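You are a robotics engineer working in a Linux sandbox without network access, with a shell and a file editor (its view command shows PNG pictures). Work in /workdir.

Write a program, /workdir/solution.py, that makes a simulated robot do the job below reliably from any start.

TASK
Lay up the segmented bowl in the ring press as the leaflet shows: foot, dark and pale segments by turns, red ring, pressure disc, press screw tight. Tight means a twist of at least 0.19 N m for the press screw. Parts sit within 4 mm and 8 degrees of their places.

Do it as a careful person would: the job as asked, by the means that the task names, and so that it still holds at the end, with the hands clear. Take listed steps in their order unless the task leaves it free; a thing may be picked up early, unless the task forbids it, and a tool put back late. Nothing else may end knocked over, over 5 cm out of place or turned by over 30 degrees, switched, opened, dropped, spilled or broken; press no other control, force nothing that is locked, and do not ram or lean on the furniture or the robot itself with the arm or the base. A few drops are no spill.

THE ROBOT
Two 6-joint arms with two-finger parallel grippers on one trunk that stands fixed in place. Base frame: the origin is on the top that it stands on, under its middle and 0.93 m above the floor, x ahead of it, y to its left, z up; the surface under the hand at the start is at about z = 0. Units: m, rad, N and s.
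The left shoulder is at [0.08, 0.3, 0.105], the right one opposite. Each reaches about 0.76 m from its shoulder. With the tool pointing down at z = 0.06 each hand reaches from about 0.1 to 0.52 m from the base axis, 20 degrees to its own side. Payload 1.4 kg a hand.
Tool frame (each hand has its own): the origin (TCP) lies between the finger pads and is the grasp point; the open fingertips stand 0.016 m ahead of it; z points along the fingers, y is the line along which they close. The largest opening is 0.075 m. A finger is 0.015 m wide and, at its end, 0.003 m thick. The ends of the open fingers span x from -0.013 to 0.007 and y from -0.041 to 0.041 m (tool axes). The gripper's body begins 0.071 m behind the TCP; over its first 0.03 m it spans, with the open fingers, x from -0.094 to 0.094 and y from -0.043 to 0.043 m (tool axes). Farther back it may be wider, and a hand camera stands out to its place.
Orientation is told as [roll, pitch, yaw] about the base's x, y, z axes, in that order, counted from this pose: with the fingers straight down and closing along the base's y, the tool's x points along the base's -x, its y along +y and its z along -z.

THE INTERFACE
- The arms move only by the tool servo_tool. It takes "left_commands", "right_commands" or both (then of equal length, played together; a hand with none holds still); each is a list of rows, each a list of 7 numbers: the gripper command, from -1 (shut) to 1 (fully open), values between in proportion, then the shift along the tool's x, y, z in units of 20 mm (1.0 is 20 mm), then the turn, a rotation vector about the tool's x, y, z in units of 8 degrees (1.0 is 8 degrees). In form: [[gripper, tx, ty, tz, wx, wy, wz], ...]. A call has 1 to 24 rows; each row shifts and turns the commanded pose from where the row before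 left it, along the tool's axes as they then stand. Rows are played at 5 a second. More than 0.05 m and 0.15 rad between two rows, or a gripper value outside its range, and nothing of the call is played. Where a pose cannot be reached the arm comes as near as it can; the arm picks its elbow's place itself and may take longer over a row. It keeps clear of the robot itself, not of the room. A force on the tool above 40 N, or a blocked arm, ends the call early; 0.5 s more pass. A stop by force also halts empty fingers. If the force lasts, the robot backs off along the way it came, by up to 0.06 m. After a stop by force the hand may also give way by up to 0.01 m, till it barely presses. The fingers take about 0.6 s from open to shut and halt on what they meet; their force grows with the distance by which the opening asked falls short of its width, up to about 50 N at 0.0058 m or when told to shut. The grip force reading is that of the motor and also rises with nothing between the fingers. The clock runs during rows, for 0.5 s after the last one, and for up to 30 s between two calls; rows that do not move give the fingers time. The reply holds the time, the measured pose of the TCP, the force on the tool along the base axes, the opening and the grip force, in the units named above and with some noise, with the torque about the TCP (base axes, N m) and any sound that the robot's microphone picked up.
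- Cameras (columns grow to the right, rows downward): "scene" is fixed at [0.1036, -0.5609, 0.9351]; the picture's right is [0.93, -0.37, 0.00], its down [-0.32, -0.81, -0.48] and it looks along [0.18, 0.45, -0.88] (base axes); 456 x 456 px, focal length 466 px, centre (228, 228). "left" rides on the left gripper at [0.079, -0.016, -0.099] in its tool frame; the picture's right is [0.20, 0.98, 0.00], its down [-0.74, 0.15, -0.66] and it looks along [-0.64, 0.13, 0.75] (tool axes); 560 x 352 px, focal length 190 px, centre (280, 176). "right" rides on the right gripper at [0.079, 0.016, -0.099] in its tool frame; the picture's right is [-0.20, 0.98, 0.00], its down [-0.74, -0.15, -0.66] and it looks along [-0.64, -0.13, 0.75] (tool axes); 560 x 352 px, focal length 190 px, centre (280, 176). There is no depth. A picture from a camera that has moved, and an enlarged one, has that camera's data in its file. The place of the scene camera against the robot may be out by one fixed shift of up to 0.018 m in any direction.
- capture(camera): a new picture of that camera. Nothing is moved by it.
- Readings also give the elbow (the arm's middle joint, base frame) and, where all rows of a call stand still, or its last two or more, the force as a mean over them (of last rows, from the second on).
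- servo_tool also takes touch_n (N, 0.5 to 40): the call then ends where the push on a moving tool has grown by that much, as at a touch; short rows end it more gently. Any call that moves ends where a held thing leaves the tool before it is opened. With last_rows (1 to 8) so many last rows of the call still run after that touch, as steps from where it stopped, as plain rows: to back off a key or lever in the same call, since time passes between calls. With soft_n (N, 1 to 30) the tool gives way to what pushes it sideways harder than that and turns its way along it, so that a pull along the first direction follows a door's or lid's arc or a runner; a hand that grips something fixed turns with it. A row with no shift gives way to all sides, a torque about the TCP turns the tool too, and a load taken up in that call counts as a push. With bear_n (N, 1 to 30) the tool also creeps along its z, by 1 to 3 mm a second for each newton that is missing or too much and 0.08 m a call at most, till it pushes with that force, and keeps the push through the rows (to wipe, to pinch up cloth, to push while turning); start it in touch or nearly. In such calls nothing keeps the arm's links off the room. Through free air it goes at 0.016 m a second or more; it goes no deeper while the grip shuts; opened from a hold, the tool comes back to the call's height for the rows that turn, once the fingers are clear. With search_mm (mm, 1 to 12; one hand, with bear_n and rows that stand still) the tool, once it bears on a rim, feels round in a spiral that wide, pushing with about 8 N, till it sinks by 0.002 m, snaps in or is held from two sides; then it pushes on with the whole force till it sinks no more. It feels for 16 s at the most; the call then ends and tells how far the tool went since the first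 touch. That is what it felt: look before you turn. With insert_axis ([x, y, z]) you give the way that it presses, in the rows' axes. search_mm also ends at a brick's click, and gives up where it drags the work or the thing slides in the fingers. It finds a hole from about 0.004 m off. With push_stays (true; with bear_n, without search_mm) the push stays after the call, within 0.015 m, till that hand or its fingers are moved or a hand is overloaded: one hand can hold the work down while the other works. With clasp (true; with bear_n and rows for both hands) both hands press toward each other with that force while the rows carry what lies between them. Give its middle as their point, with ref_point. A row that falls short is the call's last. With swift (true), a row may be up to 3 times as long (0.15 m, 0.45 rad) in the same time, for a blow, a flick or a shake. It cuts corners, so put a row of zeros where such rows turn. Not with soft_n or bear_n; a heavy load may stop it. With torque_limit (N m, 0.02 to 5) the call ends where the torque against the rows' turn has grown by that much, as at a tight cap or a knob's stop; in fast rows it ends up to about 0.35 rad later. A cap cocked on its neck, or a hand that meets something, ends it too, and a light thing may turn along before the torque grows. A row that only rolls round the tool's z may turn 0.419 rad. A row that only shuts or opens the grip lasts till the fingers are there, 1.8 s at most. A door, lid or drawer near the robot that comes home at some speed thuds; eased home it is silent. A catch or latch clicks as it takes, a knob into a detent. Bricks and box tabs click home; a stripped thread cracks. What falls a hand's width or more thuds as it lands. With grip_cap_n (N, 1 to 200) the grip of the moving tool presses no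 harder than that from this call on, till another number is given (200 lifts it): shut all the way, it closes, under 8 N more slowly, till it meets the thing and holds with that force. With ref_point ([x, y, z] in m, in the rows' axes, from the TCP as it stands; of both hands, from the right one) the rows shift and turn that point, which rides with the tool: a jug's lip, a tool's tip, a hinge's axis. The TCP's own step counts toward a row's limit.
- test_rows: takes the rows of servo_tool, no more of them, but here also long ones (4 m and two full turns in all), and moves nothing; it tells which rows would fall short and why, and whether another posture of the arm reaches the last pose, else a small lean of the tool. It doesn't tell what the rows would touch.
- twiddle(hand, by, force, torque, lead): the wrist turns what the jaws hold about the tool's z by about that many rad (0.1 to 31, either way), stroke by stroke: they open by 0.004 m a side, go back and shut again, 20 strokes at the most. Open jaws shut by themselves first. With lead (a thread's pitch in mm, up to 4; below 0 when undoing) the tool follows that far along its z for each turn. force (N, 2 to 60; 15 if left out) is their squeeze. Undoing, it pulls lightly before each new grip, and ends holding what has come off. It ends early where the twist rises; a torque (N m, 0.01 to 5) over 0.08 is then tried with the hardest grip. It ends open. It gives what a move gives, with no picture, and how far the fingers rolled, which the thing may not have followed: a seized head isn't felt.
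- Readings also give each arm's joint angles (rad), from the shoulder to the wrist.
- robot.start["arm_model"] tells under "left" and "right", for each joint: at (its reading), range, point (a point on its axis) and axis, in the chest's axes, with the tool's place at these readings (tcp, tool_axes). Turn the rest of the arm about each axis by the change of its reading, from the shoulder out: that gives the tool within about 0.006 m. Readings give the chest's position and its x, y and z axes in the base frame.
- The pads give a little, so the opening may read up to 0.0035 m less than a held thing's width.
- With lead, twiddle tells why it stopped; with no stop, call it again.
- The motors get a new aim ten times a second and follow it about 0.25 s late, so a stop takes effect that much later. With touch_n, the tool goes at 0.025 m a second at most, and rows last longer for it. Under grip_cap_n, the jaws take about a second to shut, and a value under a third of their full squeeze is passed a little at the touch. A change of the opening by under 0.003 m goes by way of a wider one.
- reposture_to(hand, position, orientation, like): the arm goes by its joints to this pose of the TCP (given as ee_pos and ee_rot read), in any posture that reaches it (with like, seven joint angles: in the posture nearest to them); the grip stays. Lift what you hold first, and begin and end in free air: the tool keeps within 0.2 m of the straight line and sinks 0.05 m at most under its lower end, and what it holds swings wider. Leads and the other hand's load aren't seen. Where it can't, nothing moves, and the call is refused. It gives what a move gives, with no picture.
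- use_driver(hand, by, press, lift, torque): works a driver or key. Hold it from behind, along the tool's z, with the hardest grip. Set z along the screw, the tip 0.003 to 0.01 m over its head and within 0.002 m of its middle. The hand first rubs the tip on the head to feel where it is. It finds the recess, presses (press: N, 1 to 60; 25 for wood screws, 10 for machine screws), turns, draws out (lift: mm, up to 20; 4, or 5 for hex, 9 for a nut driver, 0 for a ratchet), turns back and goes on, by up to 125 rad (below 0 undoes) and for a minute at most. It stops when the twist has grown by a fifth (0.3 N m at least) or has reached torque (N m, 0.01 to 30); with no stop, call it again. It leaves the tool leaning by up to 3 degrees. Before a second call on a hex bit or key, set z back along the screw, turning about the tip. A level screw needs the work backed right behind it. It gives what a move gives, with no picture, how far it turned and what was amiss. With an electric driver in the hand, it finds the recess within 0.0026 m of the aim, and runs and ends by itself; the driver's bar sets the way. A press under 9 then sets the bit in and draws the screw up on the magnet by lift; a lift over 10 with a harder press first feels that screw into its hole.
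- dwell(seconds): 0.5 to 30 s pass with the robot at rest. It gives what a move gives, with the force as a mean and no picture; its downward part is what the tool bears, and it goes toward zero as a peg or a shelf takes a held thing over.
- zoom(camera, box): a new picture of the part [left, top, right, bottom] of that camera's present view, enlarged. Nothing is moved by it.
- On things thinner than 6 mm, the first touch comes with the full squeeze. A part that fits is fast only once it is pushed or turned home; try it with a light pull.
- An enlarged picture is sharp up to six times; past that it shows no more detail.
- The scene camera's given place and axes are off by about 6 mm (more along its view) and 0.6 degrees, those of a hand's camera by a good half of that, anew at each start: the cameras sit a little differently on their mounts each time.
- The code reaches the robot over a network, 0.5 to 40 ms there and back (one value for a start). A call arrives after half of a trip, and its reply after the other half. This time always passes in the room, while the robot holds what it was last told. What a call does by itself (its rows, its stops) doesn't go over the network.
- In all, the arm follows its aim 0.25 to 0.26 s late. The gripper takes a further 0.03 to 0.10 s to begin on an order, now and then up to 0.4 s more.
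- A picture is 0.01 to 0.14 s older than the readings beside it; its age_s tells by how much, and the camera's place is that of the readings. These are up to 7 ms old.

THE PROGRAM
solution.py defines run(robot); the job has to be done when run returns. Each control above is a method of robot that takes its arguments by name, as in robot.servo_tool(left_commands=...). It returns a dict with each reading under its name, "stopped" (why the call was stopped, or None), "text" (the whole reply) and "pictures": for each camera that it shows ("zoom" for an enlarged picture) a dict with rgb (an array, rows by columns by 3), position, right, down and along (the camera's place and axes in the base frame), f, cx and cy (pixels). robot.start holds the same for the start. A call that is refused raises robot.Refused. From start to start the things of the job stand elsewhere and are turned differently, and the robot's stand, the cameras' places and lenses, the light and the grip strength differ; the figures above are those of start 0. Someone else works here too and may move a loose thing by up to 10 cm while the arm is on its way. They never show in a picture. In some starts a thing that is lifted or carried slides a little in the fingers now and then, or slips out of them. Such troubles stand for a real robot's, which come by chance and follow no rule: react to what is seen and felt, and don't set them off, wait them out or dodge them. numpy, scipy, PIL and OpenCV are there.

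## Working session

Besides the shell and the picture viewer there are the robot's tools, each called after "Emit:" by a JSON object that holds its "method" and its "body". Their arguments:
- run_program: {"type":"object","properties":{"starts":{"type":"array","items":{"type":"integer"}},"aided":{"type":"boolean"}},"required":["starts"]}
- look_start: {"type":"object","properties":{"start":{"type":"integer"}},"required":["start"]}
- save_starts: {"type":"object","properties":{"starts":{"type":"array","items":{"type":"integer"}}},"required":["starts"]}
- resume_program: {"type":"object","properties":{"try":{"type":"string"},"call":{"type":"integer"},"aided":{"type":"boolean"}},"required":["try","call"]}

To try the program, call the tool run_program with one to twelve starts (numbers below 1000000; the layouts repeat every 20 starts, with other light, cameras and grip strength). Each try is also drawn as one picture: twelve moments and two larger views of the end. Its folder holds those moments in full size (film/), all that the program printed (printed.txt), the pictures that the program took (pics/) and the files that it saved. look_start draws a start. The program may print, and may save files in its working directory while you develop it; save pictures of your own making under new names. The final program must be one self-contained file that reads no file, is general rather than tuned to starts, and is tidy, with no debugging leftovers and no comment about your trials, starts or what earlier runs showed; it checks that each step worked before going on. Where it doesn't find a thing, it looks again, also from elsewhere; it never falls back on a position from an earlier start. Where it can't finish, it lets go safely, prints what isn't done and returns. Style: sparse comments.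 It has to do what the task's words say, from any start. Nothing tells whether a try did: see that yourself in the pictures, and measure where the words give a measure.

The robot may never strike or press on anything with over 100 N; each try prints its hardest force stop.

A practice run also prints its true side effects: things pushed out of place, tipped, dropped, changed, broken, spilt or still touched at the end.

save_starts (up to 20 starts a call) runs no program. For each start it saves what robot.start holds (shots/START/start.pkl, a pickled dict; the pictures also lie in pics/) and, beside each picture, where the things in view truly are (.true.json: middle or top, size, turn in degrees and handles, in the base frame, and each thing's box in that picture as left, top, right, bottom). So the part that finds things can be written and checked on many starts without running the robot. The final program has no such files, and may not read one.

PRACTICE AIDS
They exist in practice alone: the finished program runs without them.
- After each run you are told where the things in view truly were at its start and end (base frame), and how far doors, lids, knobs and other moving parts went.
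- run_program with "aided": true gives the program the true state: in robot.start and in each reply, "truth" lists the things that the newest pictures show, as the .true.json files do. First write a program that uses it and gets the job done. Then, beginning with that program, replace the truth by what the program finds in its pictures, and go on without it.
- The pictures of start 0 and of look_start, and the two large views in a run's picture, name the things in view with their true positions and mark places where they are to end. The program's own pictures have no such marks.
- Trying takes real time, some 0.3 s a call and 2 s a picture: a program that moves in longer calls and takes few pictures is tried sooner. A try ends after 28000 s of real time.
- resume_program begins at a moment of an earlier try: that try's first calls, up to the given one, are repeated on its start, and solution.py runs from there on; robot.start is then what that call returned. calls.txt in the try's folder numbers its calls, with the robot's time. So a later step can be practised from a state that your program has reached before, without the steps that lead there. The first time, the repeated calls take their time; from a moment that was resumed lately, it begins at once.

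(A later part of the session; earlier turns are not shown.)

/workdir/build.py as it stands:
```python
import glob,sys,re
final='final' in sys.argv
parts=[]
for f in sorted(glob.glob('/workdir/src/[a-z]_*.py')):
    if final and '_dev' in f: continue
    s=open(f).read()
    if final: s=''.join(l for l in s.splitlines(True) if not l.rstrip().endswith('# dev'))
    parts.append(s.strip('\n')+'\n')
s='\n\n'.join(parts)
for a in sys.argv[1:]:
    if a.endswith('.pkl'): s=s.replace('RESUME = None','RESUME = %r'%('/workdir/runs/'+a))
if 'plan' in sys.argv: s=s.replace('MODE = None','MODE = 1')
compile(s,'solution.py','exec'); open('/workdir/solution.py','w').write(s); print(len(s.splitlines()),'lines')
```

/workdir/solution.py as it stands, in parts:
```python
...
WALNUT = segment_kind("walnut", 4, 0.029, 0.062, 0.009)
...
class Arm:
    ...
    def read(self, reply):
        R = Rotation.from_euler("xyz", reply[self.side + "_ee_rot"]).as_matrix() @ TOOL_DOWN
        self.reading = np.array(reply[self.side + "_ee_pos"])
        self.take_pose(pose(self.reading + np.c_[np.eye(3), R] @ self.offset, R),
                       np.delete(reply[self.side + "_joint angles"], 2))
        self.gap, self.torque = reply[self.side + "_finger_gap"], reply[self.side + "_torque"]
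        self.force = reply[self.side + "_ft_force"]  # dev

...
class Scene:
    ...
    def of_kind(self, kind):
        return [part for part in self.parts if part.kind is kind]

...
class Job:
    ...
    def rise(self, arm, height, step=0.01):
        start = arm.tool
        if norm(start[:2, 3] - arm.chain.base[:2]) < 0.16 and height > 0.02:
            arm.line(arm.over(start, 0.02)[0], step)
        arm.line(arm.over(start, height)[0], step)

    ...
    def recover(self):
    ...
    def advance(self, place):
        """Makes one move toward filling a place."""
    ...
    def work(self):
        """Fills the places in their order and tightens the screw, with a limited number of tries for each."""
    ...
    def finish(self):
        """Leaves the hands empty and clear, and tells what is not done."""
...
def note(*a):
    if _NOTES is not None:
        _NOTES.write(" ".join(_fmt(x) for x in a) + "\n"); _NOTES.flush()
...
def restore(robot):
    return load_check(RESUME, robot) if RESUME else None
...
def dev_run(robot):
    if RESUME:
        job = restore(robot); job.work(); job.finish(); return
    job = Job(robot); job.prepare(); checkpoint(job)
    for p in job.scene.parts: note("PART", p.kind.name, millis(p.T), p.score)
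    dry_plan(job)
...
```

```bash
cd /workdir; ls runs/041_start295 | grep check | head -4; sed -n 84,92p runs/040_start295/calls.txt; python build.py 041_start295/check0095.pkl 2>&1; ls runs/041_start295/check009*; grep -n "CHECKPOINT" runs/041_start295/notes.txt | head -3
```

```text
check0059.pkl
check0097.pkl
check0127.pkl
check0129.pkl
84 109.6 s servo_tool
85 109.6 s zoom
86 109.7 s capture
87 110.2 s test_rows
88 110.2 s test_rows
89 113.0 s servo_tool
90 113.0 s capture
91 117.7 s servo_tool
92 117.7 s capture
2449 lines
runs/041_start295/check0097.pkl
85:CHECKPOINT 0 call 59 t 103 cpu 33.7
138:CHECKPOINT 1 call 97 t 137 cpu 36.3
176:CHECKPOINT 2 call 127 t 163 cpu 39
```

```bash
cd /workdir; python build.py 041_start295/check0097.pkl; python - <<'E'
s=open('solution.py').read()
old="        job = restore(robot); job.work(); job.finish(); return\n"
new='''        job = restore(robot); reply = robot.dwell(seconds=0.5)
        for arm in job.arms:
            arm.read(reply); arm.aim, arm.sag_known = arm.q.copy(), False
        for part in job.scene.of_kind(WALNUT):
            if part.T[1, 3] > 0.2: part.failures = 40
        job.rise(job.arms[0], 0.05)
        place, troubled = job.places[1], False
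        for _ in range(12):
            if place.part: break
            try:
                if troubled: job.recover(); troubled = False
                else: job.advance(place)
            except Trouble as trouble:
                print(trouble); note("TROUBLE", robot.count, trouble); troubled = True
        job.finish(); return
'''
assert old in s; open('solution.py','w').write(s.replace(old,new))
E
```

```text
2449 lines
```

Emit:
{"method": "resume_program", "body": {"try": "040_start295", "call": 90}}

```text
start 295: the program ran to its end; ended at 206 s after 186 calls; force stops 0; side effects: none; picture: runs/042_start295/film.png
truly, at the start (base frame, m): eight-sided bowl foot middle [0.41, 0.147, 0.018], turned -90.0 degrees; walnut bowl segment middle [0.167, 0.143, 0.013], turned -133.0 degrees; maple bowl segment middle [0.285, 0.221, 0.025], turned 95.0 degrees; walnut bowl segment middle [0.196, 0.337, 0.021], turned 146.0 degrees; maple bowl segment middle [0.335, 0.145, 0.025], turned -90.0 degrees; walnut bowl segment middle [0.335, 0.23, 0.025], turned -90.0 degrees; maple bowl segment middle [0.365, 0.306, 0.025], turned 14.0 degrees; walnut bowl segment middle [0.405, 0.236, 0.025], turned -90.0 degrees; maple bowl segment middle [0.384, 0.383, 0.013], turned -2.0 degrees; red bowl segment middle [0.265, -0.152, 0.025], turned 0.0 degrees; red bowl segment middle [0.176, -0.222, 0.016], turned 83.0 degrees; red bowl segment middle [0.167, -0.321, 0.013], turned 66.0 degrees; red bowl segment middle [0.291, -0.391, 0.023], turned -102.0 degrees; red bowl segment middle [0.358, -0.152, 0.025], turned 0.0 degrees; red bowl segment middle [0.358, -0.217, 0.025], turned 0.0 degrees; red bowl segment middle [0.358, -0.282, 0.025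], turned 0.0 degrees
truly, at the end (base frame, m): eight-sided bowl foot middle [0.36, -0.01, 0.048], turned -90.0 degrees; walnut bowl segment middle [0.315, -0.011, 0.055], turned 89.0 degrees; maple bowl segment middle [0.285, 0.221, 0.025], turned 95.0 degrees; walnut bowl segment middle [0.196, 0.337, 0.021], turned 146.0 degrees; maple bowl segment middle [0.335, 0.145, 0.025], turned -90.0 degrees; walnut bowl segment middle [0.335, 0.23, 0.025], turned -90.0 degrees; maple bowl segment middle [0.365, 0.306, 0.025], turned 14.0 degrees; walnut bowl segment middle [0.405, 0.236, 0.025], turned -90.0 degrees; maple bowl segment middle [0.384, 0.383, 0.013], turned -2.0 degrees; red bowl segment middle [0.265, -0.152, 0.025], turned 0.0 degrees; red bowl segment middle [0.176, -0.222, 0.016], turned 83.0 degrees; red bowl segment middle [0.167, -0.321, 0.013], turned 66.0 degrees; red bowl segment middle [0.291, -0.391, 0.023], turned -102.0 degrees; red bowl segment middle [0.358, -0.152, 0.025], turned 0.0 degrees; red bowl segment middle [0.358, -0.217, 0.025], turned 0.0 degrees; red bowl segment middle [0.358, -0.282, 0.025], turned 0.0 degrees
the part is not where it was
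the hand met something
the way is blocked
the hand met something
Not done: maple segment at 225 degrees, walnut segment at 270 degrees, maple segment at 315 degrees, walnut segment at 0 degrees, maple segment at 45 degrees, walnut segment at 90 degrees, maple segment at 135 degrees, red segment at 202.5 degrees, red segment at 247.5 degrees, red segment at 292.5 degrees, red segment at 337.5 degrees, red segment at 22.5 degrees, red segment at 67.5 degrees, red segment at 112.5 degrees, red segment at 157.5 degrees, pressure disc, press screw, tightening
```

```bash
cd /workdir; grep -vE "laid|CHECK|^press|   tries|steer|^hold" runs/042_start295/notes.txt | sed -E 's/ segment at//; s/ degrees//' | cut -c1-170 | head -60
```

```text
MOVE 116 3 walnut 180 left [166.0 140.4 11.4 0.1 -2.0 -133.5] 15 0.947 False
route 0 0.000294 (0.0183 0.0206)
found 7 walnut [89.4 138.0 16.5 -6.4 5.6 -132.1] 0.704 0
found 7 maple [377.2 377.3 16.9 -3.4 27.5 161.8] 0.658 1
gone 7 walnut [166.0 140.4 11.4 0.1 -2.0 -133.5]
TROUBLE 6 the part is not where it was
MOVE 117 7 walnut 180 left [89.4 138.0 16.5 -6.4 5.6 -132.1] 14 2.07 False
route 0 0.002 (0.0192 -0.00649)
near 13 0.778 1 [-0.3 1.8 -1.0 0.8 -0.2 -0.4]
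stopped left out of reach (row 4 (row 4: the arm would meet the robot's body; short by 0.005 m and 0.0 rad))
blocked [-1.1 1.2 -5.1 -0.3 -0.1 0.0] (-0.4 0.2 1.3)
TROUBLE 14 the hand met something
MOVE 126 53 walnut 180 left [88.6 139.2 12.8 -0.1 -1.5 -134.2] 5 3.75 [246.6 155.9 24.2 -0.0 -0.0 -120.0]
TIGHT route 0.3 -0.0047 (-0.0101 0.00695)
stopped left out of reach (row 11 (row 11: the arm would meet the robot's body; short by 0.004 m and 0.157 rad))
TROUBLE 56 the way is blocked
MOVE 132 100 walnut 180 right [88.6 139.2 12.8 -0.1 -1.5 -134.2] 15 6.11 [273.4 -224.1 24.2 0.0 0.0 120.0]
route 0 0.002 (0.0111 0.03)
route 0 0.00192 (0.03 -0.0171)
near 107 0.798 0.983 [-2.4 1.2 0.0 -0.9 0.2 0.2]
stopped right out of reach (row 4 (row 4: the arm would meet the robot's body; short by 0.004 m and 0.0 rad))
blocked [0.3 -0.5 -5.5 0.1 0.0 -0.0] (-0.4 0.1 0.2)
TROUBLE 108 the hand met something
MOVE 147 135 walnut 180 left [94.0 143.8 11.8 0.7 0.9 -133.4] 149 7.98 [246.6 135.9 24.2 -0.0 -0.0 -120.0]
route 0 0.002 (-0.0179 0.03)
route 0 0.002 (0.03 -0.00144)
near 142 0.846 1 [-0.3 -0.4 -0.1 -0.1 -0.9 -0.1]
near 144 0.776 1 [-0.1 0.7 0.1 -0.2 0.5 0.1]
grasp off [0.9 -0.6 0.6 -0.0 -0.2 0.2]
in hand [0.9 0.0 1.3 0.2 0.9 0.2]
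route 0 0.002 (0.00305 0.028)
set down [0.1 -0.7 -0.6 -0.2 0.1 -0.1]
MOVE 172 156 walnut 180 left [246.4 136.9 24.3 -0.3 -0.2 -119.6] 15 6.91 False
route 0.09 0.002 (0.0139 0.03)
near 161 0.787 0.991 [0.4 0.2 -0.9 -0.8 0.7 -0.4]
near 163 0.771 0.983 [0.5 -0.1 0.1 0.1 -0.3 0.2]
grasp off [0.4 -0.7 -1.3 -0.0 -0.1 -0.3]
in hand [-1.1 -0.2 -1.3 0.5 -0.0 0.1]
route 0.11 0.000842 (0.0181 0.0154)
way down [-0.0 5.5 9.5 0.0 0.0 0.0]
seat [-1.3 -0.5 -0.3 0.6 -0.3 -0.6] (-1.4 0.1 1.7)
route 0 0.012 (0.03 0.03)
```

View /workdir/runs/042_start295/film.png

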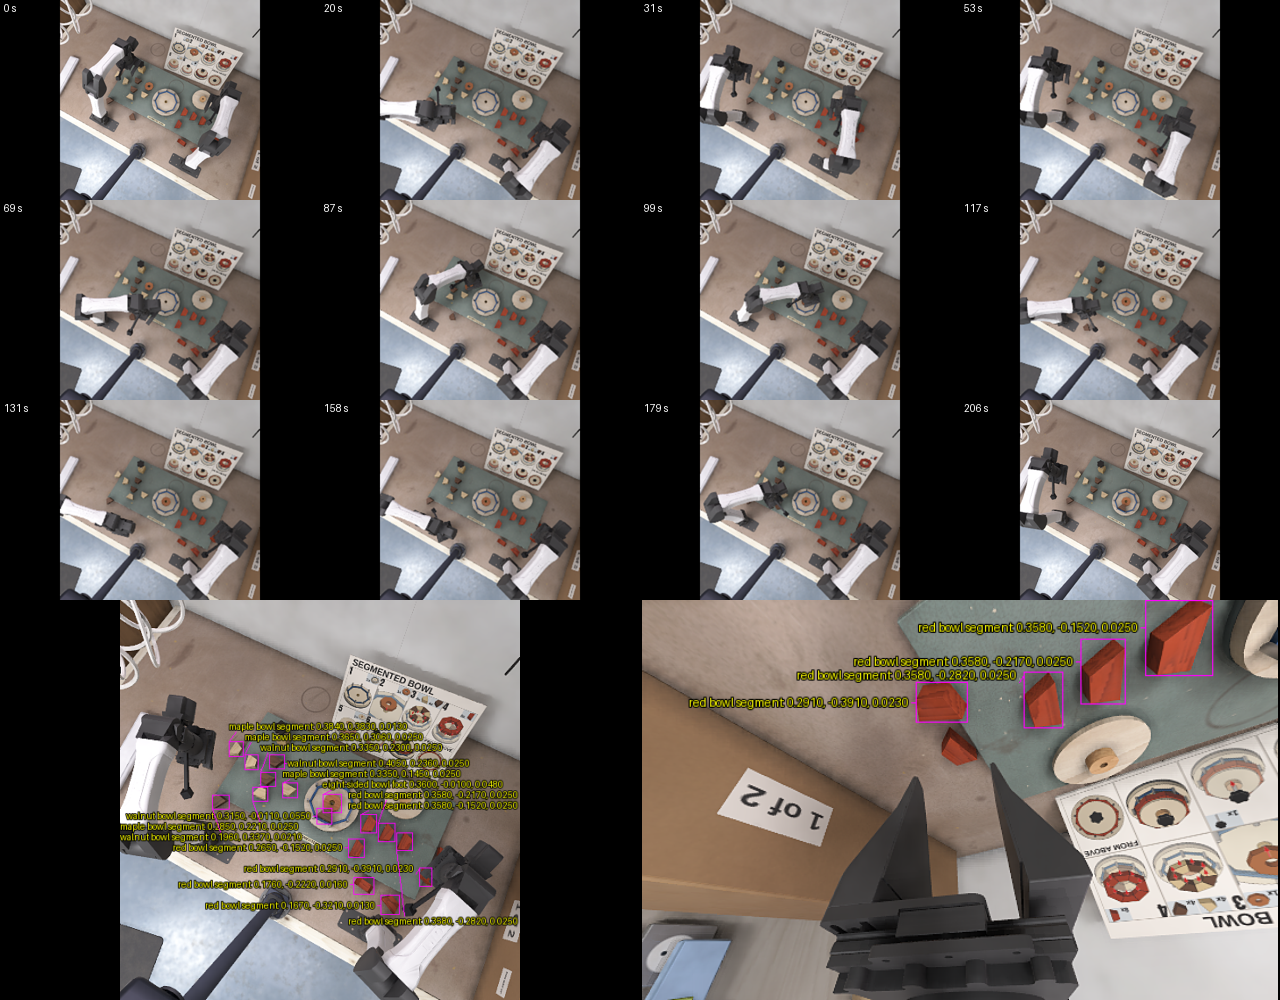

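```bash
cd /workdir; cp -r src src_v12; python build.py final; awk 'length>120{print FILENAME": "FNR}' solution.py; grep -n "note(\|record(\|millis\|checkpoint\|pickle\|open(\|# dev\|RESUME" solution.py; diff final_v11.py solution.py; cp solution.py final_v12.py
```

```text
2310 lines
738c738
< KEEP_OUT += [Shape().solid(box((-0.25, 0.25), (0.6 * side, 0.63 * side), (-0.05, 0.2))) for side in (1, -1)]
---
> KEEP_OUT += [Shape().solid(box((-0.4, 0.4), (0.6 * side, 0.63 * side), (-0.05, 0.2))) for side in (1, -1)]
1036c1036
< TABLE_END = 0.7
---
> TABLE = (0.02, 0.7)
1106,1108c1106,1109
<     def in_work_area(self, view, points, beyond=0.0):
<         """Which points lie where parts may be. Beside the leaflet, as the camera sees them, that is farther out."""
<         inside = ((points[..., :2] > WORK_AREA[0]) & (points[..., :2] < (TABLE_END, WORK_AREA[1, 1]))).all(axis=-1)
---
>     def in_work_area(self, view, points, material, beyond=0.0):
>         """Which points lie on the free table: not, as the camera sees them, in the leaflet or the black stands."""
>         nearest = WORK_AREA[0, 0] if material == "black" else TABLE[0]
>         inside = (points[..., 0] > nearest) & (points[..., 0] < TABLE[1])
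1241c1242
<         if fit.score < least or fit.cover < 0.62 or not self.in_work_area(view, corners.mean(axis=0)):
---
>         if fit.score < least or fit.cover < 0.62 or not self.in_work_area(view, corners.mean(0), kind.shape.material):
1257c1258,1259
<         if to_eye[2] < 0.2 or kind is SCREW and tilt_of(fit.T) > 45 * DEG and to_eye @ fit.T[:3, 2] > 0.8:
---
>         end_on = kind is SCREW and tilt_of(fit.T) > 45 * DEG and to_eye @ fit.T[:3, 2] > 0.8
>         if end_on or to_eye[2] < 0.2 or view.f / apart(fit.T, view.camera) < 280:
1285c1287
<             within = self.in_work_area(view, ground, beyond)
---
>             within = self.in_work_area(view, ground, material, beyond)
1592c1594
< # A segment is laid this far ahead of its place, since the next ones tend to nudge it back.
---
> # The first half of a ring is laid this far ahead of its places, since the rest tend to nudge it back.
1946d1947
<         goal = goal @ shift(-LEEWAY)
1981c1982,1983
<                 self.lower_segment(arm, goal, attempt)
---
>                 laid = sum(other.layer == place.layer and other.part is not None for other in self.places)
>                 self.lower_segment(arm, goal @ shift(-LEEWAY * (laid < 4)), attempt)
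```

Emit:
{"method": "run_program", "body": {"starts": [321,322,323,324,325,326,327,328,329,330,331,332]}}

```text
start 321: the program ran to its end; ended at 852 s after 990 calls; force stops 0; side effects: none; picture: runs/043_start321/film.png
truly, at the start (base frame, m): eight-sided bowl foot middle [0.41, 0.147, 0.018], turned -90.0 degrees; walnut bowl segment middle [0.177, 0.208, 0.013], turned 89.0 degrees; maple bowl segment middle [0.265, 0.23, 0.025], turned -90.0 degrees; walnut bowl segment middle [0.252, 0.342, 0.025], turned -89.0 degrees; maple bowl segment middle [0.335, 0.145, 0.025], turned -90.0 degrees; walnut bowl segment middle [0.328, 0.241, 0.025], turned 5.0 degrees; maple bowl segment middle [0.334, 0.295, 0.025], turned -172.0 degrees; walnut bowl segment middle [0.405, 0.236, 0.025], turned -90.0 degrees; maple bowl segment middle [0.426, 0.387, 0.013], turned -8.0 degrees; red bowl segment middle [0.215, -0.091, 0.025], turned 40.0 degrees; red bowl segment middle [0.269, -0.227, 0.025], turned 175.0 degrees; red bowl segment middle [0.176, -0.288, 0.017], turned -159.0 degrees; red bowl segment middle [0.23, -0.365, 0.025], turned -46.0 degrees; red bowl segment middle [0.358, -0.152, 0.025], turned 0.0 degrees; red bowl segment middle [0.358, -0.217, 0.025], turned 0.0 degrees; red bowl segment middle [0.358, -0.282, 0.025], turned 0.0 degrees
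truly, at the end (base frame, m): red bowl segment middle [0.305, 0.011, 0.079], turned 68.0 degrees; red bowl segment middle [0.382, -0.063, 0.079], turned -157.0 degrees; pressure disc middle [0.359, -0.01, 0.102], turned -66.0 degrees; press screw middle [0.36, -0.01, 0.093], turned 156.0 degrees; ring press middle [0.36, -0.01, 0.043], turned -90.0 degrees; spare bar lamp middle [0.177, 0.717, 0.011], turned -172.0 degrees; long cardboard box middle [0.39, -0.73, 0.1], turned -178.0 degrees; bowl parts board middle [0.39, -0.01, 0.031], turned -90.0 degrees
maple segment at 135 degrees: the part is not where it was
red segment at 157.5 degrees: the hand met something
The bowl is laid up and the press screw is tight.

start 322: the program ran to its end; ended at 876 s after 838 calls; force stops 0; side effects: none; picture: runs/043_start322/film.png
truly, at the start (base frame, m): eight-sided bowl foot middle [0.44, 0.267, 0.018], turned 72.0 degrees; walnut bowl segment middle [0.216, 0.237, 0.025], turned 75.0 degrees; maple bowl segment middle [0.188, 0.329, 0.013], turned 138.0 degrees; walnut bowl segment middle [0.172, 0.413, 0.013], turned 124.0 degrees; maple bowl segment middle [0.355, 0.27, 0.025], turned 104.0 degrees; walnut bowl segment middle [0.347, 0.344, 0.025], turned 116.0 degrees; maple bowl segment middle [0.335, 0.415, 0.025], turned -90.0 degrees; walnut bowl segment middle [0.428, 0.355, 0.025], turned 165.0 degrees; maple bowl segment middle [0.401, 0.45, 0.025], turned -69.0 degrees; red bowl segment middle [0.195, -0.043, 0.019], turned -107.0 degrees; red bowl segment middle [0.292, -0.071, 0.025], turned -76.0 degrees; red bowl segment middle [0.265, -0.182, 0.025], turned 0.0 degrees; red bowl segment middle [0.178, -0.206,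 0.017], turned -36.0 degrees; red bowl segment middle [0.358, -0.052, 0.025], turned 0.0 degrees; red bowl segment middle [0.358, -0.117, 0.025], turned 0.0 degrees; red bowl segment middle [0.358, -0.182, 0.025], turned 0.0 degrees
truly, at the end (base frame, m): red bowl segment middle [0.413, 0.067, 0.079], turned -112.0 degrees; red bowl segment middle [0.381, 0.035, 0.079], turned -157.0 degrees; red bowl segment middle [0.306, 0.067, 0.079], turned 113.0 degrees; red bowl segment middle [0.306, 0.111, 0.079], turned 68.0 degrees; red bowl segment middle [0.337, 0.143, 0.079], turned 22.0 degrees; red bowl segment middle [0.337, 0.036, 0.079], turned 158.0 degrees; pressure disc middle [0.36, 0.09, 0.102], turned -52.0 degrees; press screw middle [0.36, 0.09, 0.093], turned -67.0 degrees; long cardboard box middle [0.39, -0.63, 0.1], turned -178.0 degrees; ring press middle [0.36, 0.09, 0.043], turned -90.0 degrees; bowl parts board middle [0.39, 0.09, 0.031], turned -90.0 degrees
red segment at 157.5 degrees: the part is not where it was
The bowl is laid up and the press screw is tight.

start 323: the program ran to its end; ended at 1023 s after 1312 calls; force stops 0; side effects: none; picture: runs/043_start323/film.png
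truly, at the start (base frame, m): eight-sided bowl foot middle [0.41, 0.047, 0.018], turned -90.0 degrees; walnut bowl segment middle [0.211, 0.028, 0.025], turned -62.0 degrees; maple bowl segment middle [0.171, 0.137, 0.013], turned -75.0 degrees; walnut bowl segment middle [0.199, 0.22, 0.02], turned -82.0 degrees; maple bowl segment middle [0.335, 0.045, 0.025], turned -90.0 degrees; walnut bowl segment middle [0.339, 0.111, 0.025], turned 172.0 degrees; maple bowl segment middle [0.333, 0.263, 0.025], turned -161.0 degrees; walnut bowl segment middle [0.405, 0.136, 0.025], turned -90.0 degrees; maple bowl segment middle [0.405, 0.22, 0.025], turned -90.0 degrees; red bowl segment middle [0.18, -0.243, 0.017], turned -163.0 degrees; red bowl segment middle [0.265, -0.317, 0.025], turned 0.0 degrees; red bowl segment middle [0.28, -0.418, 0.025], turned -55.0 degrees; red bowl segment middle [0.169, -0.449, 0.013], turned 82.0 degrees; red bowl segment middle [0.358, -0.252, 0.025], turned 0.0 degrees; red bowl segment middle [0.358, -0.317, 0.025], turned 0.0 degrees; red bowl segment middle [0.358, -0.382, 0.025], turned 0.0 degrees
truly, at the end (base frame, m): walnut bowl segment middle [0.359, -0.156, 0.054], turned 180.0 degrees; maple bowl segment middle [0.328, -0.143, 0.054], turned 135.0 degrees; red bowl segment middle [0.306, -0.088, 0.079], turned 68.0 degrees; red bowl segment middle [0.306, -0.132, 0.079], turned 113.0 degrees; red bowl segment middle [0.336, -0.164, 0.079], turned 158.0 degrees; red bowl segment middle [0.381, -0.165, 0.079], turned -158.0 degrees; red bowl segment middle [0.414, -0.132, 0.079], turned -113.0 degrees; red bowl segment middle [0.338, -0.058, 0.079], turned 23.0 degrees; pressure disc middle [0.36, -0.111, 0.102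], turned -57.0 degrees; press screw middle [0.36, -0.11, 0.093], turned 132.0 degrees; ring press middle [0.36, -0.11, 0.043], turned -90.0 degrees; spare bar lamp middle [0.177, 0.617, 0.011], turned -172.0 degrees; bowl parts board middle [0.39, -0.11, 0.031], turned -90.0 degrees
maple segment at 225 degrees: the part is not where it was
walnut segment at 90 degrees: the part lies otherwise than thought
red segment at 157.5 degrees: the hand met something
press screw: no room for the fingers
The bowl is laid up and the press screw is tight.

start 324: the program ran to its end; ended at 957 s after 1131 calls; force stops 0; side effects: none; picture: runs/043_start324/film.png
truly, at the start (base frame, m): eight-sided bowl foot middle [0.436, 0.15, 0.018], turned 94.0 degrees; walnut bowl segment middle [0.191, 0.165, 0.018], turned -42.0 degrees; walnut bowl segment middle [0.216, 0.392, 0.017], turned -2.0 degrees; maple bowl segment middle [0.352, 0.159, 0.025], turned 2.0 degrees; walnut bowl segment middle [0.337, 0.238, 0.025], turned 86.0 degrees; maple bowl segment middle [0.34, 0.379, 0.021], turned -68.0 degrees; walnut bowl segment middle [0.405, 0.236, 0.025], turned -90.0 degrees; maple bowl segment middle [0.443, 0.365, 0.025], turned -102.0 degrees; red bowl segment middle [0.254, -0.162, 0.025], turned -167.0 degrees; red bowl segment middle [0.265, -0.217, 0.025], turned 0.0 degrees; red bowl segment middle [0.183, -0.353, 0.016], turned -5.0 degrees; red bowl segment middle [0.251, -0.412, 0.013], turned 155.0 degrees; red bowl segment middle [0.338, -0.154, 0.025], turned 155.0 degrees; red bowl segment middle [0.358, -0.217, 0.025], turned 0.0 degrees; red bowl segment middle [0.344, -0.283, 0.025], turned 169.0 degrees; red bowl segment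 middle [0.385, -0.425, 0.013], turned -44.0 degrees
truly, at the end (base frame, m): maple bowl segment middle [0.392, 0.022, 0.054], turned -45.0 degrees; red bowl segment middle [0.413, -0.034, 0.079], turned -113.0 degrees; red bowl segment middle [0.413, 0.014, 0.079], turned -69.0 degrees; red bowl segment middle [0.336, 0.043, 0.079], turned 22.0 degrees; red bowl segment middle [0.381, 0.044, 0.079], turned -24.0 degrees; red bowl segment middle [0.337, -0.064, 0.079], turned 157.0 degrees; pressure disc middle [0.359, -0.011, 0.102], turned -66.0 degrees; press screw middle [0.36, -0.01, 0.093], turned -12.0 degrees; ring press middle [0.36, -0.01, 0.043], turned -90.0 degrees; long cardboard box middle [0.39, -0.73, 0.1], turned -178.0 degrees; spare bar lamp middle [0.177, 0.717, 0.011], turned -172.0 degrees; bowl parts board middle [0.39, -0.01, 0.031], turned -90.0 degrees; end chest top drawer middle [0.164, -0.63, -0.145], slid to 0.0 (shut 0.0, open 0.42)
truly, parts that move: end chest top drawer slides from 0 (shut) to 420 (open) mm: 0 at the start, 0 to 0 on the way, 0 at the end
red segment at 247.5 degrees: the part lies otherwise than thought
red segment at 112.5 degrees: the part lies otherwise than thought
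red segment at 157.5 degrees: the part lies otherwise than thought
red segment at 157.5 degrees: the part lies otherwise than thought
The bowl is laid up and the press screw is tight.

start 325: the program ran to its end; ended at 871 s after 857 calls; force stops 0; side effects: none; picture: runs/043_start325/film.png
truly, at the start (base frame, m): eight-sided bowl foot middle [0.462, -0.057, 0.018], turned 158.0 degrees; walnut bowl segment middle [0.236, -0.04, 0.025], turned 99.0 degrees; maple bowl segment middle [0.194, 0.053, 0.019], turned -150.0 degrees; walnut bowl segment middle [0.237, 0.194, 0.017], turned 141.0 degrees; maple bowl segment middle [0.355, -0.054, 0.025], turned 144.0 degrees; walnut bowl segment middle [0.335, 0.03, 0.025], turned -90.0 degrees; maple bowl segment middle [0.335, 0.115, 0.025], turned -90.0 degrees; walnut bowl segment middle [0.405, 0.036, 0.025], turned -90.0 degrees; maple bowl segment middle [0.384, 0.213, 0.013], turned -97.0 degrees; red bowl segment middle [0.279, -0.35, 0.025], turned 161.0 degrees; red bowl segment middle [0.173, -0.373, 0.013], turned 50.0 degrees; red bowl segment middle [0.179, -0.461, 0.017], turned -127.0 degrees; red bowl segment middle [0.178, -0.589, 0.013], turned 46.0 degrees; red bowl segment middle [0.358, -0.352, 0.025], turned 0.0 degrees; red bowl segment middle [0.358, -0.417, 0.025], turned 0.0 degrees; red bowl segment middle [0.358, -0.482, 0.025], turned 0.0 degrees
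truly, at the end (base frame, m): eight-sided bowl foot middle [0.36, -0.21, 0.048], turned -180.0 degrees; walnut bowl segment middle [0.315, -0.21, 0.054], turned 90.0 degrees; maple bowl segment middle [0.328, -0.242, 0.054], turned 135.0 degrees; walnut bowl segment middle [0.36, -0.256, 0.054], turned 180.0 degrees; maple bowl segment middle [0.391, -0.243, 0.054], turned -135.0 degrees; maple bowl segment middle [0.328, -0.179, 0.054], turned 45.0 degrees; red bowl segment middle [0.306, -0.233, 0.079], turned 112.0 degrees; red bowl segment middle [0.382, -0.264, 0.079], turned -158.0 degrees; red bowl segment middle [0.337, -0.264, 0.079], turned 157.0 degrees; red bowl segment middle [0.383, -0.157, 0.079], turned -23.0 degrees; red bowl segment middle [0.414, -0.187, 0.079], turned -68.0 degrees; red bowl segment middle [0.338, -0.156, 0.079], turned 23.0 degrees; red bowl segment middle [0.307, -0.189, 0.079], turned 67.0 degrees; pressure disc middle [0.36, -0.211, 0.102], turned -53.0 degrees; press screw middle [0.361, -0.21, 0.093], turned -12.0 degrees; ring press middle [0.361, -0.21, 0.043], turned -90.0 degrees
maple segment at 225 degrees: the hand met something
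The bowl is laid up and the press screw is tight.

start 326: the program ran to its end; ended at 888 s after 866 calls; force stops 0; side effects: none; picture: runs/043_start326/film.png
truly, at the start (base frame, m): eight-sided bowl foot middle [0.41, -0.053, 0.018], turned -90.0 degrees; walnut bowl segment middle [0.177, -0.095, 0.013], turned -120.0 degrees; maple bowl segment middle [0.201, 0.01, 0.022], turned 24.0 degrees; walnut bowl segment middle [0.188, 0.142, 0.013], turned 12.0 degrees; maple bowl segment middle [0.335, -0.055, 0.025], turned -90.0 degrees; walnut bowl segment middle [0.33, 0.012, 0.025], turned 44.0 degrees; maple bowl segment middle [0.335, 0.115, 0.025], turned -90.0 degrees; walnut bowl segment middle [0.405, 0.036, 0.025], turned -90.0 degrees; maple bowl segment middle [0.418, 0.148, 0.025], turned -163.0 degrees; red bowl segment middle [0.174, -0.386, 0.013], turned 121.0 degrees; red bowl segment middle [0.265, -0.417, 0.025], turned 0.0 degrees; red bowl segment middle [0.193, -0.491, 0.013], turned 88.0 degrees; red bowl segment middle [0.185, -0.594, 0.013], turned -100.0 degrees; red bowl segment middle [0.358, -0.352, 0.025], turned 0.0 degrees; red bowl segment middle [0.354, -0.409, 0.025], turned -28.0 degrees; red bowl segment middle [0.358, -0.482, 0.025], turned 0.0 degrees
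truly, at the end (base frame, m): maple bowl segment middle [0.328, -0.242, 0.054], turned 135.0 degrees; walnut bowl segment middle [0.314, -0.211, 0.054], turned 90.0 degrees; maple bowl segment middle [0.329, -0.178, 0.054], turned 45.0 degrees; red bowl segment middle [0.336, -0.264, 0.079], turned 158.0 degrees; red bowl segment middle [0.381, -0.263, 0.079], turned -158.0 degrees; red bowl segment middle [0.307, -0.188, 0.079], turned 68.0 degrees; red bowl segment middle [0.338, -0.157, 0.079], turned 23.0 degrees; red bowl segment middle [0.306, -0.232, 0.079], turned 113.0 degrees; pressure disc middle [0.359, -0.21, 0.102], turned -53.0 degrees; press screw middle [0.36, -0.21, 0.093], turned -167.0 degrees; ring press middle [0.36, -0.21, 0.043], turned -90.0 degrees; bowl parts board middle [0.39, -0.21, 0.031], turned -90.0 degrees; spare bar lamp middle [0.177, 0.517, 0.011], turned -172.0 degrees; narrow chest top drawer middle [0.163, 0.495, -0.139], slid to 0.0 (shut 0.0, open 0.42)
truly, parts that move: narrow chest top drawer slides from 0 (shut) to 420 (open) mm: 0 at the start, 0 to 0 on the way, 0 at the end
walnut segment at 180 degrees: the part is not where it was
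red segment at 202.5 degrees: the part is not where it was
red segment at 202.5 degrees: the part has slipped out
red segment at 337.5 degrees: the part is not where it was
red segment at 337.5 degrees: the part is not where it was
The bowl is laid up and the press screw is tight.

start 327: the program ran to its end; ended at 871 s after 940 calls; force stops 0; side effects: none; picture: runs/043_start327/film.png
truly, at the start (base frame, m): eight-sided bowl foot middle [0.437, 0.084, 0.018], turned -162.0 degrees; walnut bowl segment middle [0.184, 0.067, 0.013], turned -110.0 degrees; maple bowl segment middle [0.194, 0.143, 0.02], turned 10.0 degrees; walnut bowl segment middle [0.185, 0.223, 0.013], turned -104.0 degrees; maple bowl segment middle [0.335, 0.095, 0.025], turned -90.0 degrees; walnut bowl segment middle [0.318, 0.171, 0.025], turned -82.0 degrees; maple bowl segment middle [0.306, 0.298, 0.025], turned 73.0 degrees; walnut bowl segment middle [0.415, 0.181, 0.025], turned 90.0 degrees; maple bowl segment middle [0.429, 0.304, 0.025], turned -162.0 degrees; red bowl segment middle [0.22, -0.191, 0.025], turned 14.0 degrees; red bowl segment middle [0.165, -0.263, 0.013], turned -126.0 degrees; red bowl segment middle [0.265, -0.332, 0.025], turned 0.0 degrees; red bowl segment middle [0.265, -0.482, 0.013], turned -133.0 degrees; red bowl segment middle [0.358, -0.202, 0.025], turned 0.0 degrees; red bowl segment middle [0.358, -0.267, 0.025], turned 0.0 degrees; red bowl segment middle [0.358, -0.332, 0.025], turned 0.0 degrees
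truly, at the end (base frame, m): walnut bowl segment middle [0.36, -0.106, 0.054], turned -180.0 degrees; maple bowl segment middle [0.328, -0.093, 0.054], turned 135.0 degrees; maple bowl segment middle [0.393, -0.029, 0.054], turned -45.0 degrees; red bowl segment middle [0.337, -0.007, 0.079], turned 23.0 degrees; red bowl segment middle [0.306, -0.04, 0.079], turned 68.0 degrees; red bowl segment middle [0.337, -0.114, 0.079], turned 158.0 degrees; red bowl segment middle [0.413, -0.083, 0.079], turned -112.0 degrees; red bowl segment middle [0.381, -0.006, 0.079], turned -22.0 degrees; red bowl segment middle [0.381, -0.115, 0.079], turned -157.0 degrees; red bowl segment middle [0.306, -0.083, 0.079], turned 113.0 degrees; red bowl segment middle [0.413, -0.036, 0.079], turned -68.0 degrees; pressure disc middle [0.36, -0.061, 0.102], turned -44.0 degrees; press screw middle [0.36, -0.06, 0.093], turned -25.0 degrees; ring press middle [0.36, -0.06, 0.043], turned -90.0 degrees; bowl parts board middle [0.39, -0.06, 0.031], turned -90.0 degrees
red segment at 157.5 degrees: the way is blocked
The bowl is laid up and the press screw is tight.

start 328: the program ran to its end; ended at 854 s after 881 calls; force stops 0; side effects: none; picture: runs/043_start328/film.png
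truly, at the start (base frame, m): eight-sided bowl foot middle [0.423, 0.151, 0.018], turned 139.0 degrees; walnut bowl segment middle [0.215, 0.145, 0.025], turned -90.0 degrees; maple bowl segment middle [0.19, 0.25, 0.025], turned -69.0 degrees; walnut bowl segment middle [0.187, 0.35, 0.025], turned 1.0 degrees; maple bowl segment middle [0.323, 0.132, 0.025], turned 152.0 degrees; walnut bowl segment middle [0.257, 0.243, 0.025], turned -14.0 degrees; maple bowl segment middle [0.279, 0.395, 0.013], turned 177.0 degrees; walnut bowl segment middle [0.355, 0.236, 0.025], turned -90.0 degrees; maple bowl segment middle [0.402, 0.395, 0.017], turned 14.0 degrees; red bowl segment middle [0.215, -0.152, 0.025], turned 0.0 degrees; red bowl segment middle [0.18, -0.211, 0.025], turned -156.0 degrees; red bowl segment middle [0.215, -0.282, 0.025], turned 0.0 degrees; red bowl segment middle [0.227, -0.418, 0.013], turned 13.0 degrees; red bowl segment middle [0.308, -0.152, 0.025], turned 0.0 degrees; red bowl segment middle [0.308, -0.217, 0.025], turned 0.0 degrees; red bowl segment middle [0.289, -0.285, 0.025], turned 96.0 degrees
truly, at the end (base frame, m): maple bowl segment middle [0.342, 0.022, 0.054], turned -46.0 degrees; red bowl segment middle [0.362, -0.032, 0.079], turned -112.0 degrees; red bowl segment middle [0.331, -0.065, 0.079], turned -157.0 degrees; red bowl segment middle [0.256, 0.011, 0.079], turned 68.0 degrees; red bowl segment middle [0.287, 0.043, 0.079], turned 23.0 degrees; red bowl segment middle [0.331, 0.044, 0.079], turned -22.0 degrees; red bowl segment middle [0.363, 0.014, 0.079], turned -68.0 degrees; pressure disc middle [0.31, -0.011, 0.102], turned -46.0 degrees; press screw middle [0.31, -0.01, 0.093], turned -26.0 degrees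; ring press middle [0.31, -0.01, 0.043], turned -90.0 degrees; long cardboard box middle [0.34, -0.73, 0.1], turned -178.0 degrees; bowl parts board middle [0.34, -0.01, 0.031], turned -90.0 degrees; spare bar lamp middle [0.127, 0.717, 0.011], turned -172.0 degrees
red segment at 292.5 degrees: the part is not where it was
red segment at 337.5 degrees: the part is not where it was
red segment at 22.5 degrees: the part has slipped out
The bowl is laid up and the press screw is tight.

start 329: the program ran to its end; ended at 936 s after 955 calls; force stops 0; side effects: none; picture: runs/043_start329/film.png
truly, at the start (base frame, m): eight-sided bowl foot middle [0.452, 0.102, 0.018], turned -65.0 degrees; walnut bowl segment middle [0.235, 0.089, 0.025], turned 72.0 degrees; walnut bowl segment middle [0.172, 0.256, 0.017], turned 89.0 degrees; maple bowl segment middle [0.343, 0.08, 0.025], turned -32.0 degrees; walnut bowl segment middle [0.335, 0.18, 0.025], turned -90.0 degrees; maple bowl segment middle [0.321, 0.288, 0.025], turned -62.0 degrees; walnut bowl segment middle [0.405, 0.186, 0.025], turned -90.0 degrees; maple bowl segment middle [0.406, 0.254, 0.025], turned -42.0 degrees; red bowl segment middle [0.173, -0.224, 0.013], turned -98.0 degrees; red bowl segment middle [0.252, -0.31, 0.025], turned 6.0 degrees; red bowl segment middle [0.171, -0.376, 0.013], turned -55.0 degrees; red bowl segment middle [0.293, -0.471, 0.013], turned -114.0 degrees; red bowl segment middle [0.358, -0.202, 0.025], turned 0.0 degrees; red bowl segment middle [0.358, -0.267, 0.025], turned 0.0 degrees; red bowl segment middle [0.358, -0.332, 0.025], turned 0.0 degrees; red bowl segment middle [0.358, -0.397, 0.025], turned 0.0 degrees
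truly, at the end (base frame, m): maple bowl segment middle [0.328, -0.093, 0.054], turned 135.0 degrees; walnut bowl segment middle [0.359, -0.015, 0.054], turned 1.0 degrees; walnut bowl segment middle [0.359, -0.106, 0.054], turned 180.0 degrees; maple bowl segment middle [0.327, -0.028, 0.054], turned 46.0 degrees; red bowl segment middle [0.381, -0.114, 0.079], turned -158.0 degrees; red bowl segment middle [0.413, -0.036, 0.079], turned -67.0 degrees; red bowl segment middle [0.305, -0.039, 0.079], turned 68.0 degrees; red bowl segment middle [0.337, -0.114, 0.079], turned 158.0 degrees; red bowl segment middle [0.337, -0.008, 0.079], turned 23.0 degrees; red bowl segment middle [0.415, -0.08, 0.079], turned -112.0 degrees; red bowl segment middle [0.381, -0.006, 0.079], turned -22.0 degrees; pressure disc middle [0.36, -0.061, 0.102], turned -67.0 degrees; press screw middle [0.36, -0.06, 0.093], turned -23.0 degrees; ring press middle [0.36, -0.06, 0.043], turned -90.0 degrees; bowl parts board middle [0.39, -0.06, 0.031], turned -90.0 degrees
The bowl is laid up and the press screw is tight.

start 330: the program ran to its end; ended at 863 s after 872 calls; force stops 0; side effects: none; picture: runs/043_start330/film.png
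truly, at the start (base frame, m): eight-sided bowl foot middle [0.469, 0.077, 0.018], turned 93.0 degrees; walnut bowl segment middle [0.212, 0.018, 0.025], turned -115.0 degrees; maple bowl segment middle [0.239, 0.102, 0.025], turned -8.0 degrees; walnut bowl segment middle [0.219, 0.294, 0.013], turned -82.0 degrees; maple bowl segment middle [0.335, 0.045, 0.025], turned -90.0 degrees; walnut bowl segment middle [0.335, 0.13, 0.025], turned -90.0 degrees; maple bowl segment middle [0.283, 0.291, 0.013], turned 167.0 degrees; walnut bowl segment middle [0.427, 0.154, 0.025], turned 169.0 degrees; maple bowl segment middle [0.398, 0.259, 0.025], turned 80.0 degrees; red bowl segment middle [0.194, -0.171, 0.02], turned 171.0 degrees; red bowl segment middle [0.212, -0.308, 0.025], turned -128.0 degrees; red bowl segment middle [0.265, -0.382, 0.025], turned 0.0 degrees; red bowl segment middle [0.198, -0.447, 0.02], turned -27.0 degrees; red bowl segment middle [0.358, -0.252, 0.025], turned 0.0 degrees; red bowl segment middle [0.358, -0.317, 0.025], turned 0.0 degrees; red bowl segment middle [0.358, -0.382, 0.025], turned 0.0 degrees
truly, at the end (base frame, m): walnut bowl segment middle [0.359, -0.156, 0.054], turned -180.0 degrees; maple bowl segment middle [0.327, -0.142, 0.054], turned 135.0 degrees; maple bowl segment middle [0.393, -0.079, 0.054], turned -46.0 degrees; red bowl segment middle [0.381, -0.163, 0.079], turned -157.0 degrees; red bowl segment middle [0.336, -0.164, 0.079], turned 158.0 degrees; red bowl segment middle [0.337, -0.057, 0.079], turned 23.0 degrees; red bowl segment middle [0.414, -0.087, 0.079], turned -68.0 degrees; red bowl segment middle [0.305, -0.132, 0.079], turned 113.0 degrees; red bowl segment middle [0.382, -0.056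, 0.079], turned -23.0 degrees; red bowl segment middle [0.414, -0.131, 0.079], turned -113.0 degrees; pressure disc middle [0.359, -0.11, 0.102], turned -46.0 degrees; press screw middle [0.36, -0.11, 0.093], turned -30.0 degrees; ring press middle [0.36, -0.11, 0.043], turned -90.0 degrees; spare bar lamp middle [0.177, 0.617, 0.011], turned -172.0 degrees; bowl parts board middle [0.39, -0.11, 0.031], turned -90.0 degrees
walnut segment at 0 degrees: the hand met something
The bowl is laid up and the press screw is tight.

start 331: the program ran to its end; ended at 791 s after 774 calls; force stops 0; side effects: none; picture: runs/043_start331/film.png
truly, at the start (base frame, m): eight-sided bowl foot middle [0.389, 0.128, 0.018], turned -100.0 degrees; walnut bowl segment middle [0.195, 0.175, 0.02], turned 41.0 degrees; maple bowl segment middle [0.265, 0.23, 0.025], turned -90.0 degrees; walnut bowl segment middle [0.244, 0.35, 0.025], turned 127.0 degrees; maple bowl segment middle [0.286, 0.149, 0.025], turned 82.0 degrees; walnut bowl segment middle [0.335, 0.23, 0.025], turned -90.0 degrees; maple bowl segment middle [0.347, 0.412, 0.013], turned -60.0 degrees; walnut bowl segment middle [0.421, 0.219, 0.025], turned 56.0 degrees; maple bowl segment middle [0.437, 0.361, 0.025], turned -25.0 degrees; red bowl segment middle [0.218, -0.056, 0.025], turned -24.0 degrees; red bowl segment middle [0.173, -0.184, 0.013], turned -39.0 degrees; red bowl segment middle [0.251, -0.253, 0.025], turned 125.0 degrees; red bowl segment middle [0.265, -0.347, 0.025], turned 0.0 degrees; red bowl segment middle [0.333, -0.153, 0.025], turned 37.0 degrees; red bowl segment middle [0.358, -0.217, 0.025], turned 0.0 degrees; red bowl segment middle [0.345, -0.276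, 0.025], turned 157.0 degrees
truly, at the end (base frame, m): maple bowl segment middle [0.393, 0.021, 0.054], turned -46.0 degrees; red bowl segment middle [0.413, 0.013, 0.079], turned -68.0 degrees; red bowl segment middle [0.336, -0.064, 0.079], turned 158.0 degrees; pressure disc middle [0.36, -0.01, 0.102], turned -66.0 degrees; press screw middle [0.36, -0.01, 0.093], turned -12.0 degrees; long cardboard box middle [0.39, -0.73, 0.1], turned -178.0 degrees; ring press middle [0.36, -0.01, 0.043], turned -90.0 degrees; spare bar lamp middle [0.177, 0.717, 0.011], turned -172.0 degrees; bowl parts board middle [0.39, -0.01, 0.031], turned -90.0 degrees
The bowl is laid up and the press screw is tight.

start 332: the program ran to its end; ended at 828 s after 812 calls; force stops 0; side effects: none; picture: runs/043_start332/film.png
truly, at the start (base frame, m): eight-sided bowl foot middle [0.421, 0.083, 0.018], turned -87.0 degrees; walnut bowl segment middle [0.201, 0.105, 0.022], turned 29.0 degrees; maple bowl segment middle [0.265, 0.18, 0.025], turned -90.0 degrees; walnut bowl segment middle [0.304, 0.263, 0.025], turned -177.0 degrees; maple bowl segment middle [0.333, 0.081, 0.025], turned -53.0 degrees; walnut bowl segment middle [0.335, 0.18, 0.025], turned -90.0 degrees; maple bowl segment middle [0.326, 0.343, 0.013], turned 57.0 degrees; walnut bowl segment middle [0.385, 0.163, 0.025], turned 85.0 degrees; maple bowl segment middle [0.441, 0.341, 0.013], turned -39.0 degrees; red bowl segment middle [0.204, -0.131, 0.023], turned 17.0 degrees; red bowl segment middle [0.245, -0.216, 0.025], turned -156.0 degrees; red bowl segment middle [0.265, -0.332, 0.025], turned 0.0 degrees; red bowl segment middle [0.174, -0.346, 0.016], turned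 73.0 degrees; red bowl segment middle [0.358, -0.202, 0.025], turned 0.0 degrees; red bowl segment middle [0.332, -0.264, 0.025], turned 30.0 degrees; red bowl segment middle [0.358, -0.332, 0.025], turned 0.0 degrees
truly, at the end (base frame, m): walnut bowl segment middle [0.36, -0.106, 0.054], turned 180.0 degrees; maple bowl segment middle [0.328, -0.093, 0.054], turned 135.0 degrees; maple bowl segment middle [0.393, -0.029, 0.054], turned -45.0 degrees; red bowl segment middle [0.306, -0.083, 0.079], turned 113.0 degrees; red bowl segment middle [0.337, -0.114, 0.079], turned 158.0 degrees; red bowl segment middle [0.414, -0.038, 0.079], turned -68.0 degrees; red bowl segment middle [0.306, -0.039, 0.079], turned 68.0 degrees; red bowl segment middle [0.337, -0.007, 0.079], turned 23.0 degrees; red bowl segment middle [0.381, -0.114, 0.079], turned -158.0 degrees; red bowl segment middle [0.414, -0.081, 0.079], turned -113.0 degrees; red bowl segment middle [0.382, -0.007, 0.079], turned -23.0 degrees; pressure disc middle [0.359, -0.061, 0.102], turned -58.0 degrees; press screw middle [0.36, -0.06, 0.093], turned -12.0 degrees; ring press middle [0.36, -0.06, 0.043], turned -90.0 degrees; bowl parts board middle [0.39, -0.06, 0.031], turned -90.0 degrees; long cardboard box middle [0.39, -0.78, 0.1], turned -178.0 degrees
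maple segment at 225 degrees: the part lies otherwise than thought
The bowl is laid up and the press screw is tight.
```

```bash
cd /workdir && cmp solution.py final_v12.py && echo same && wc -l solution.py && ls runs | tail -15 && ls runs/043_start331
```

```text
same
2310 solution.py
041_start315
041_start317
042_start295
043_start321
043_start322
043_start323
043_start324
043_start325
043_start326
043_start327
043_start328
043_start329
043_start330
043_start331
043_start332
calls.txt
film
film.png
pics
printed.txt
solution.py
```

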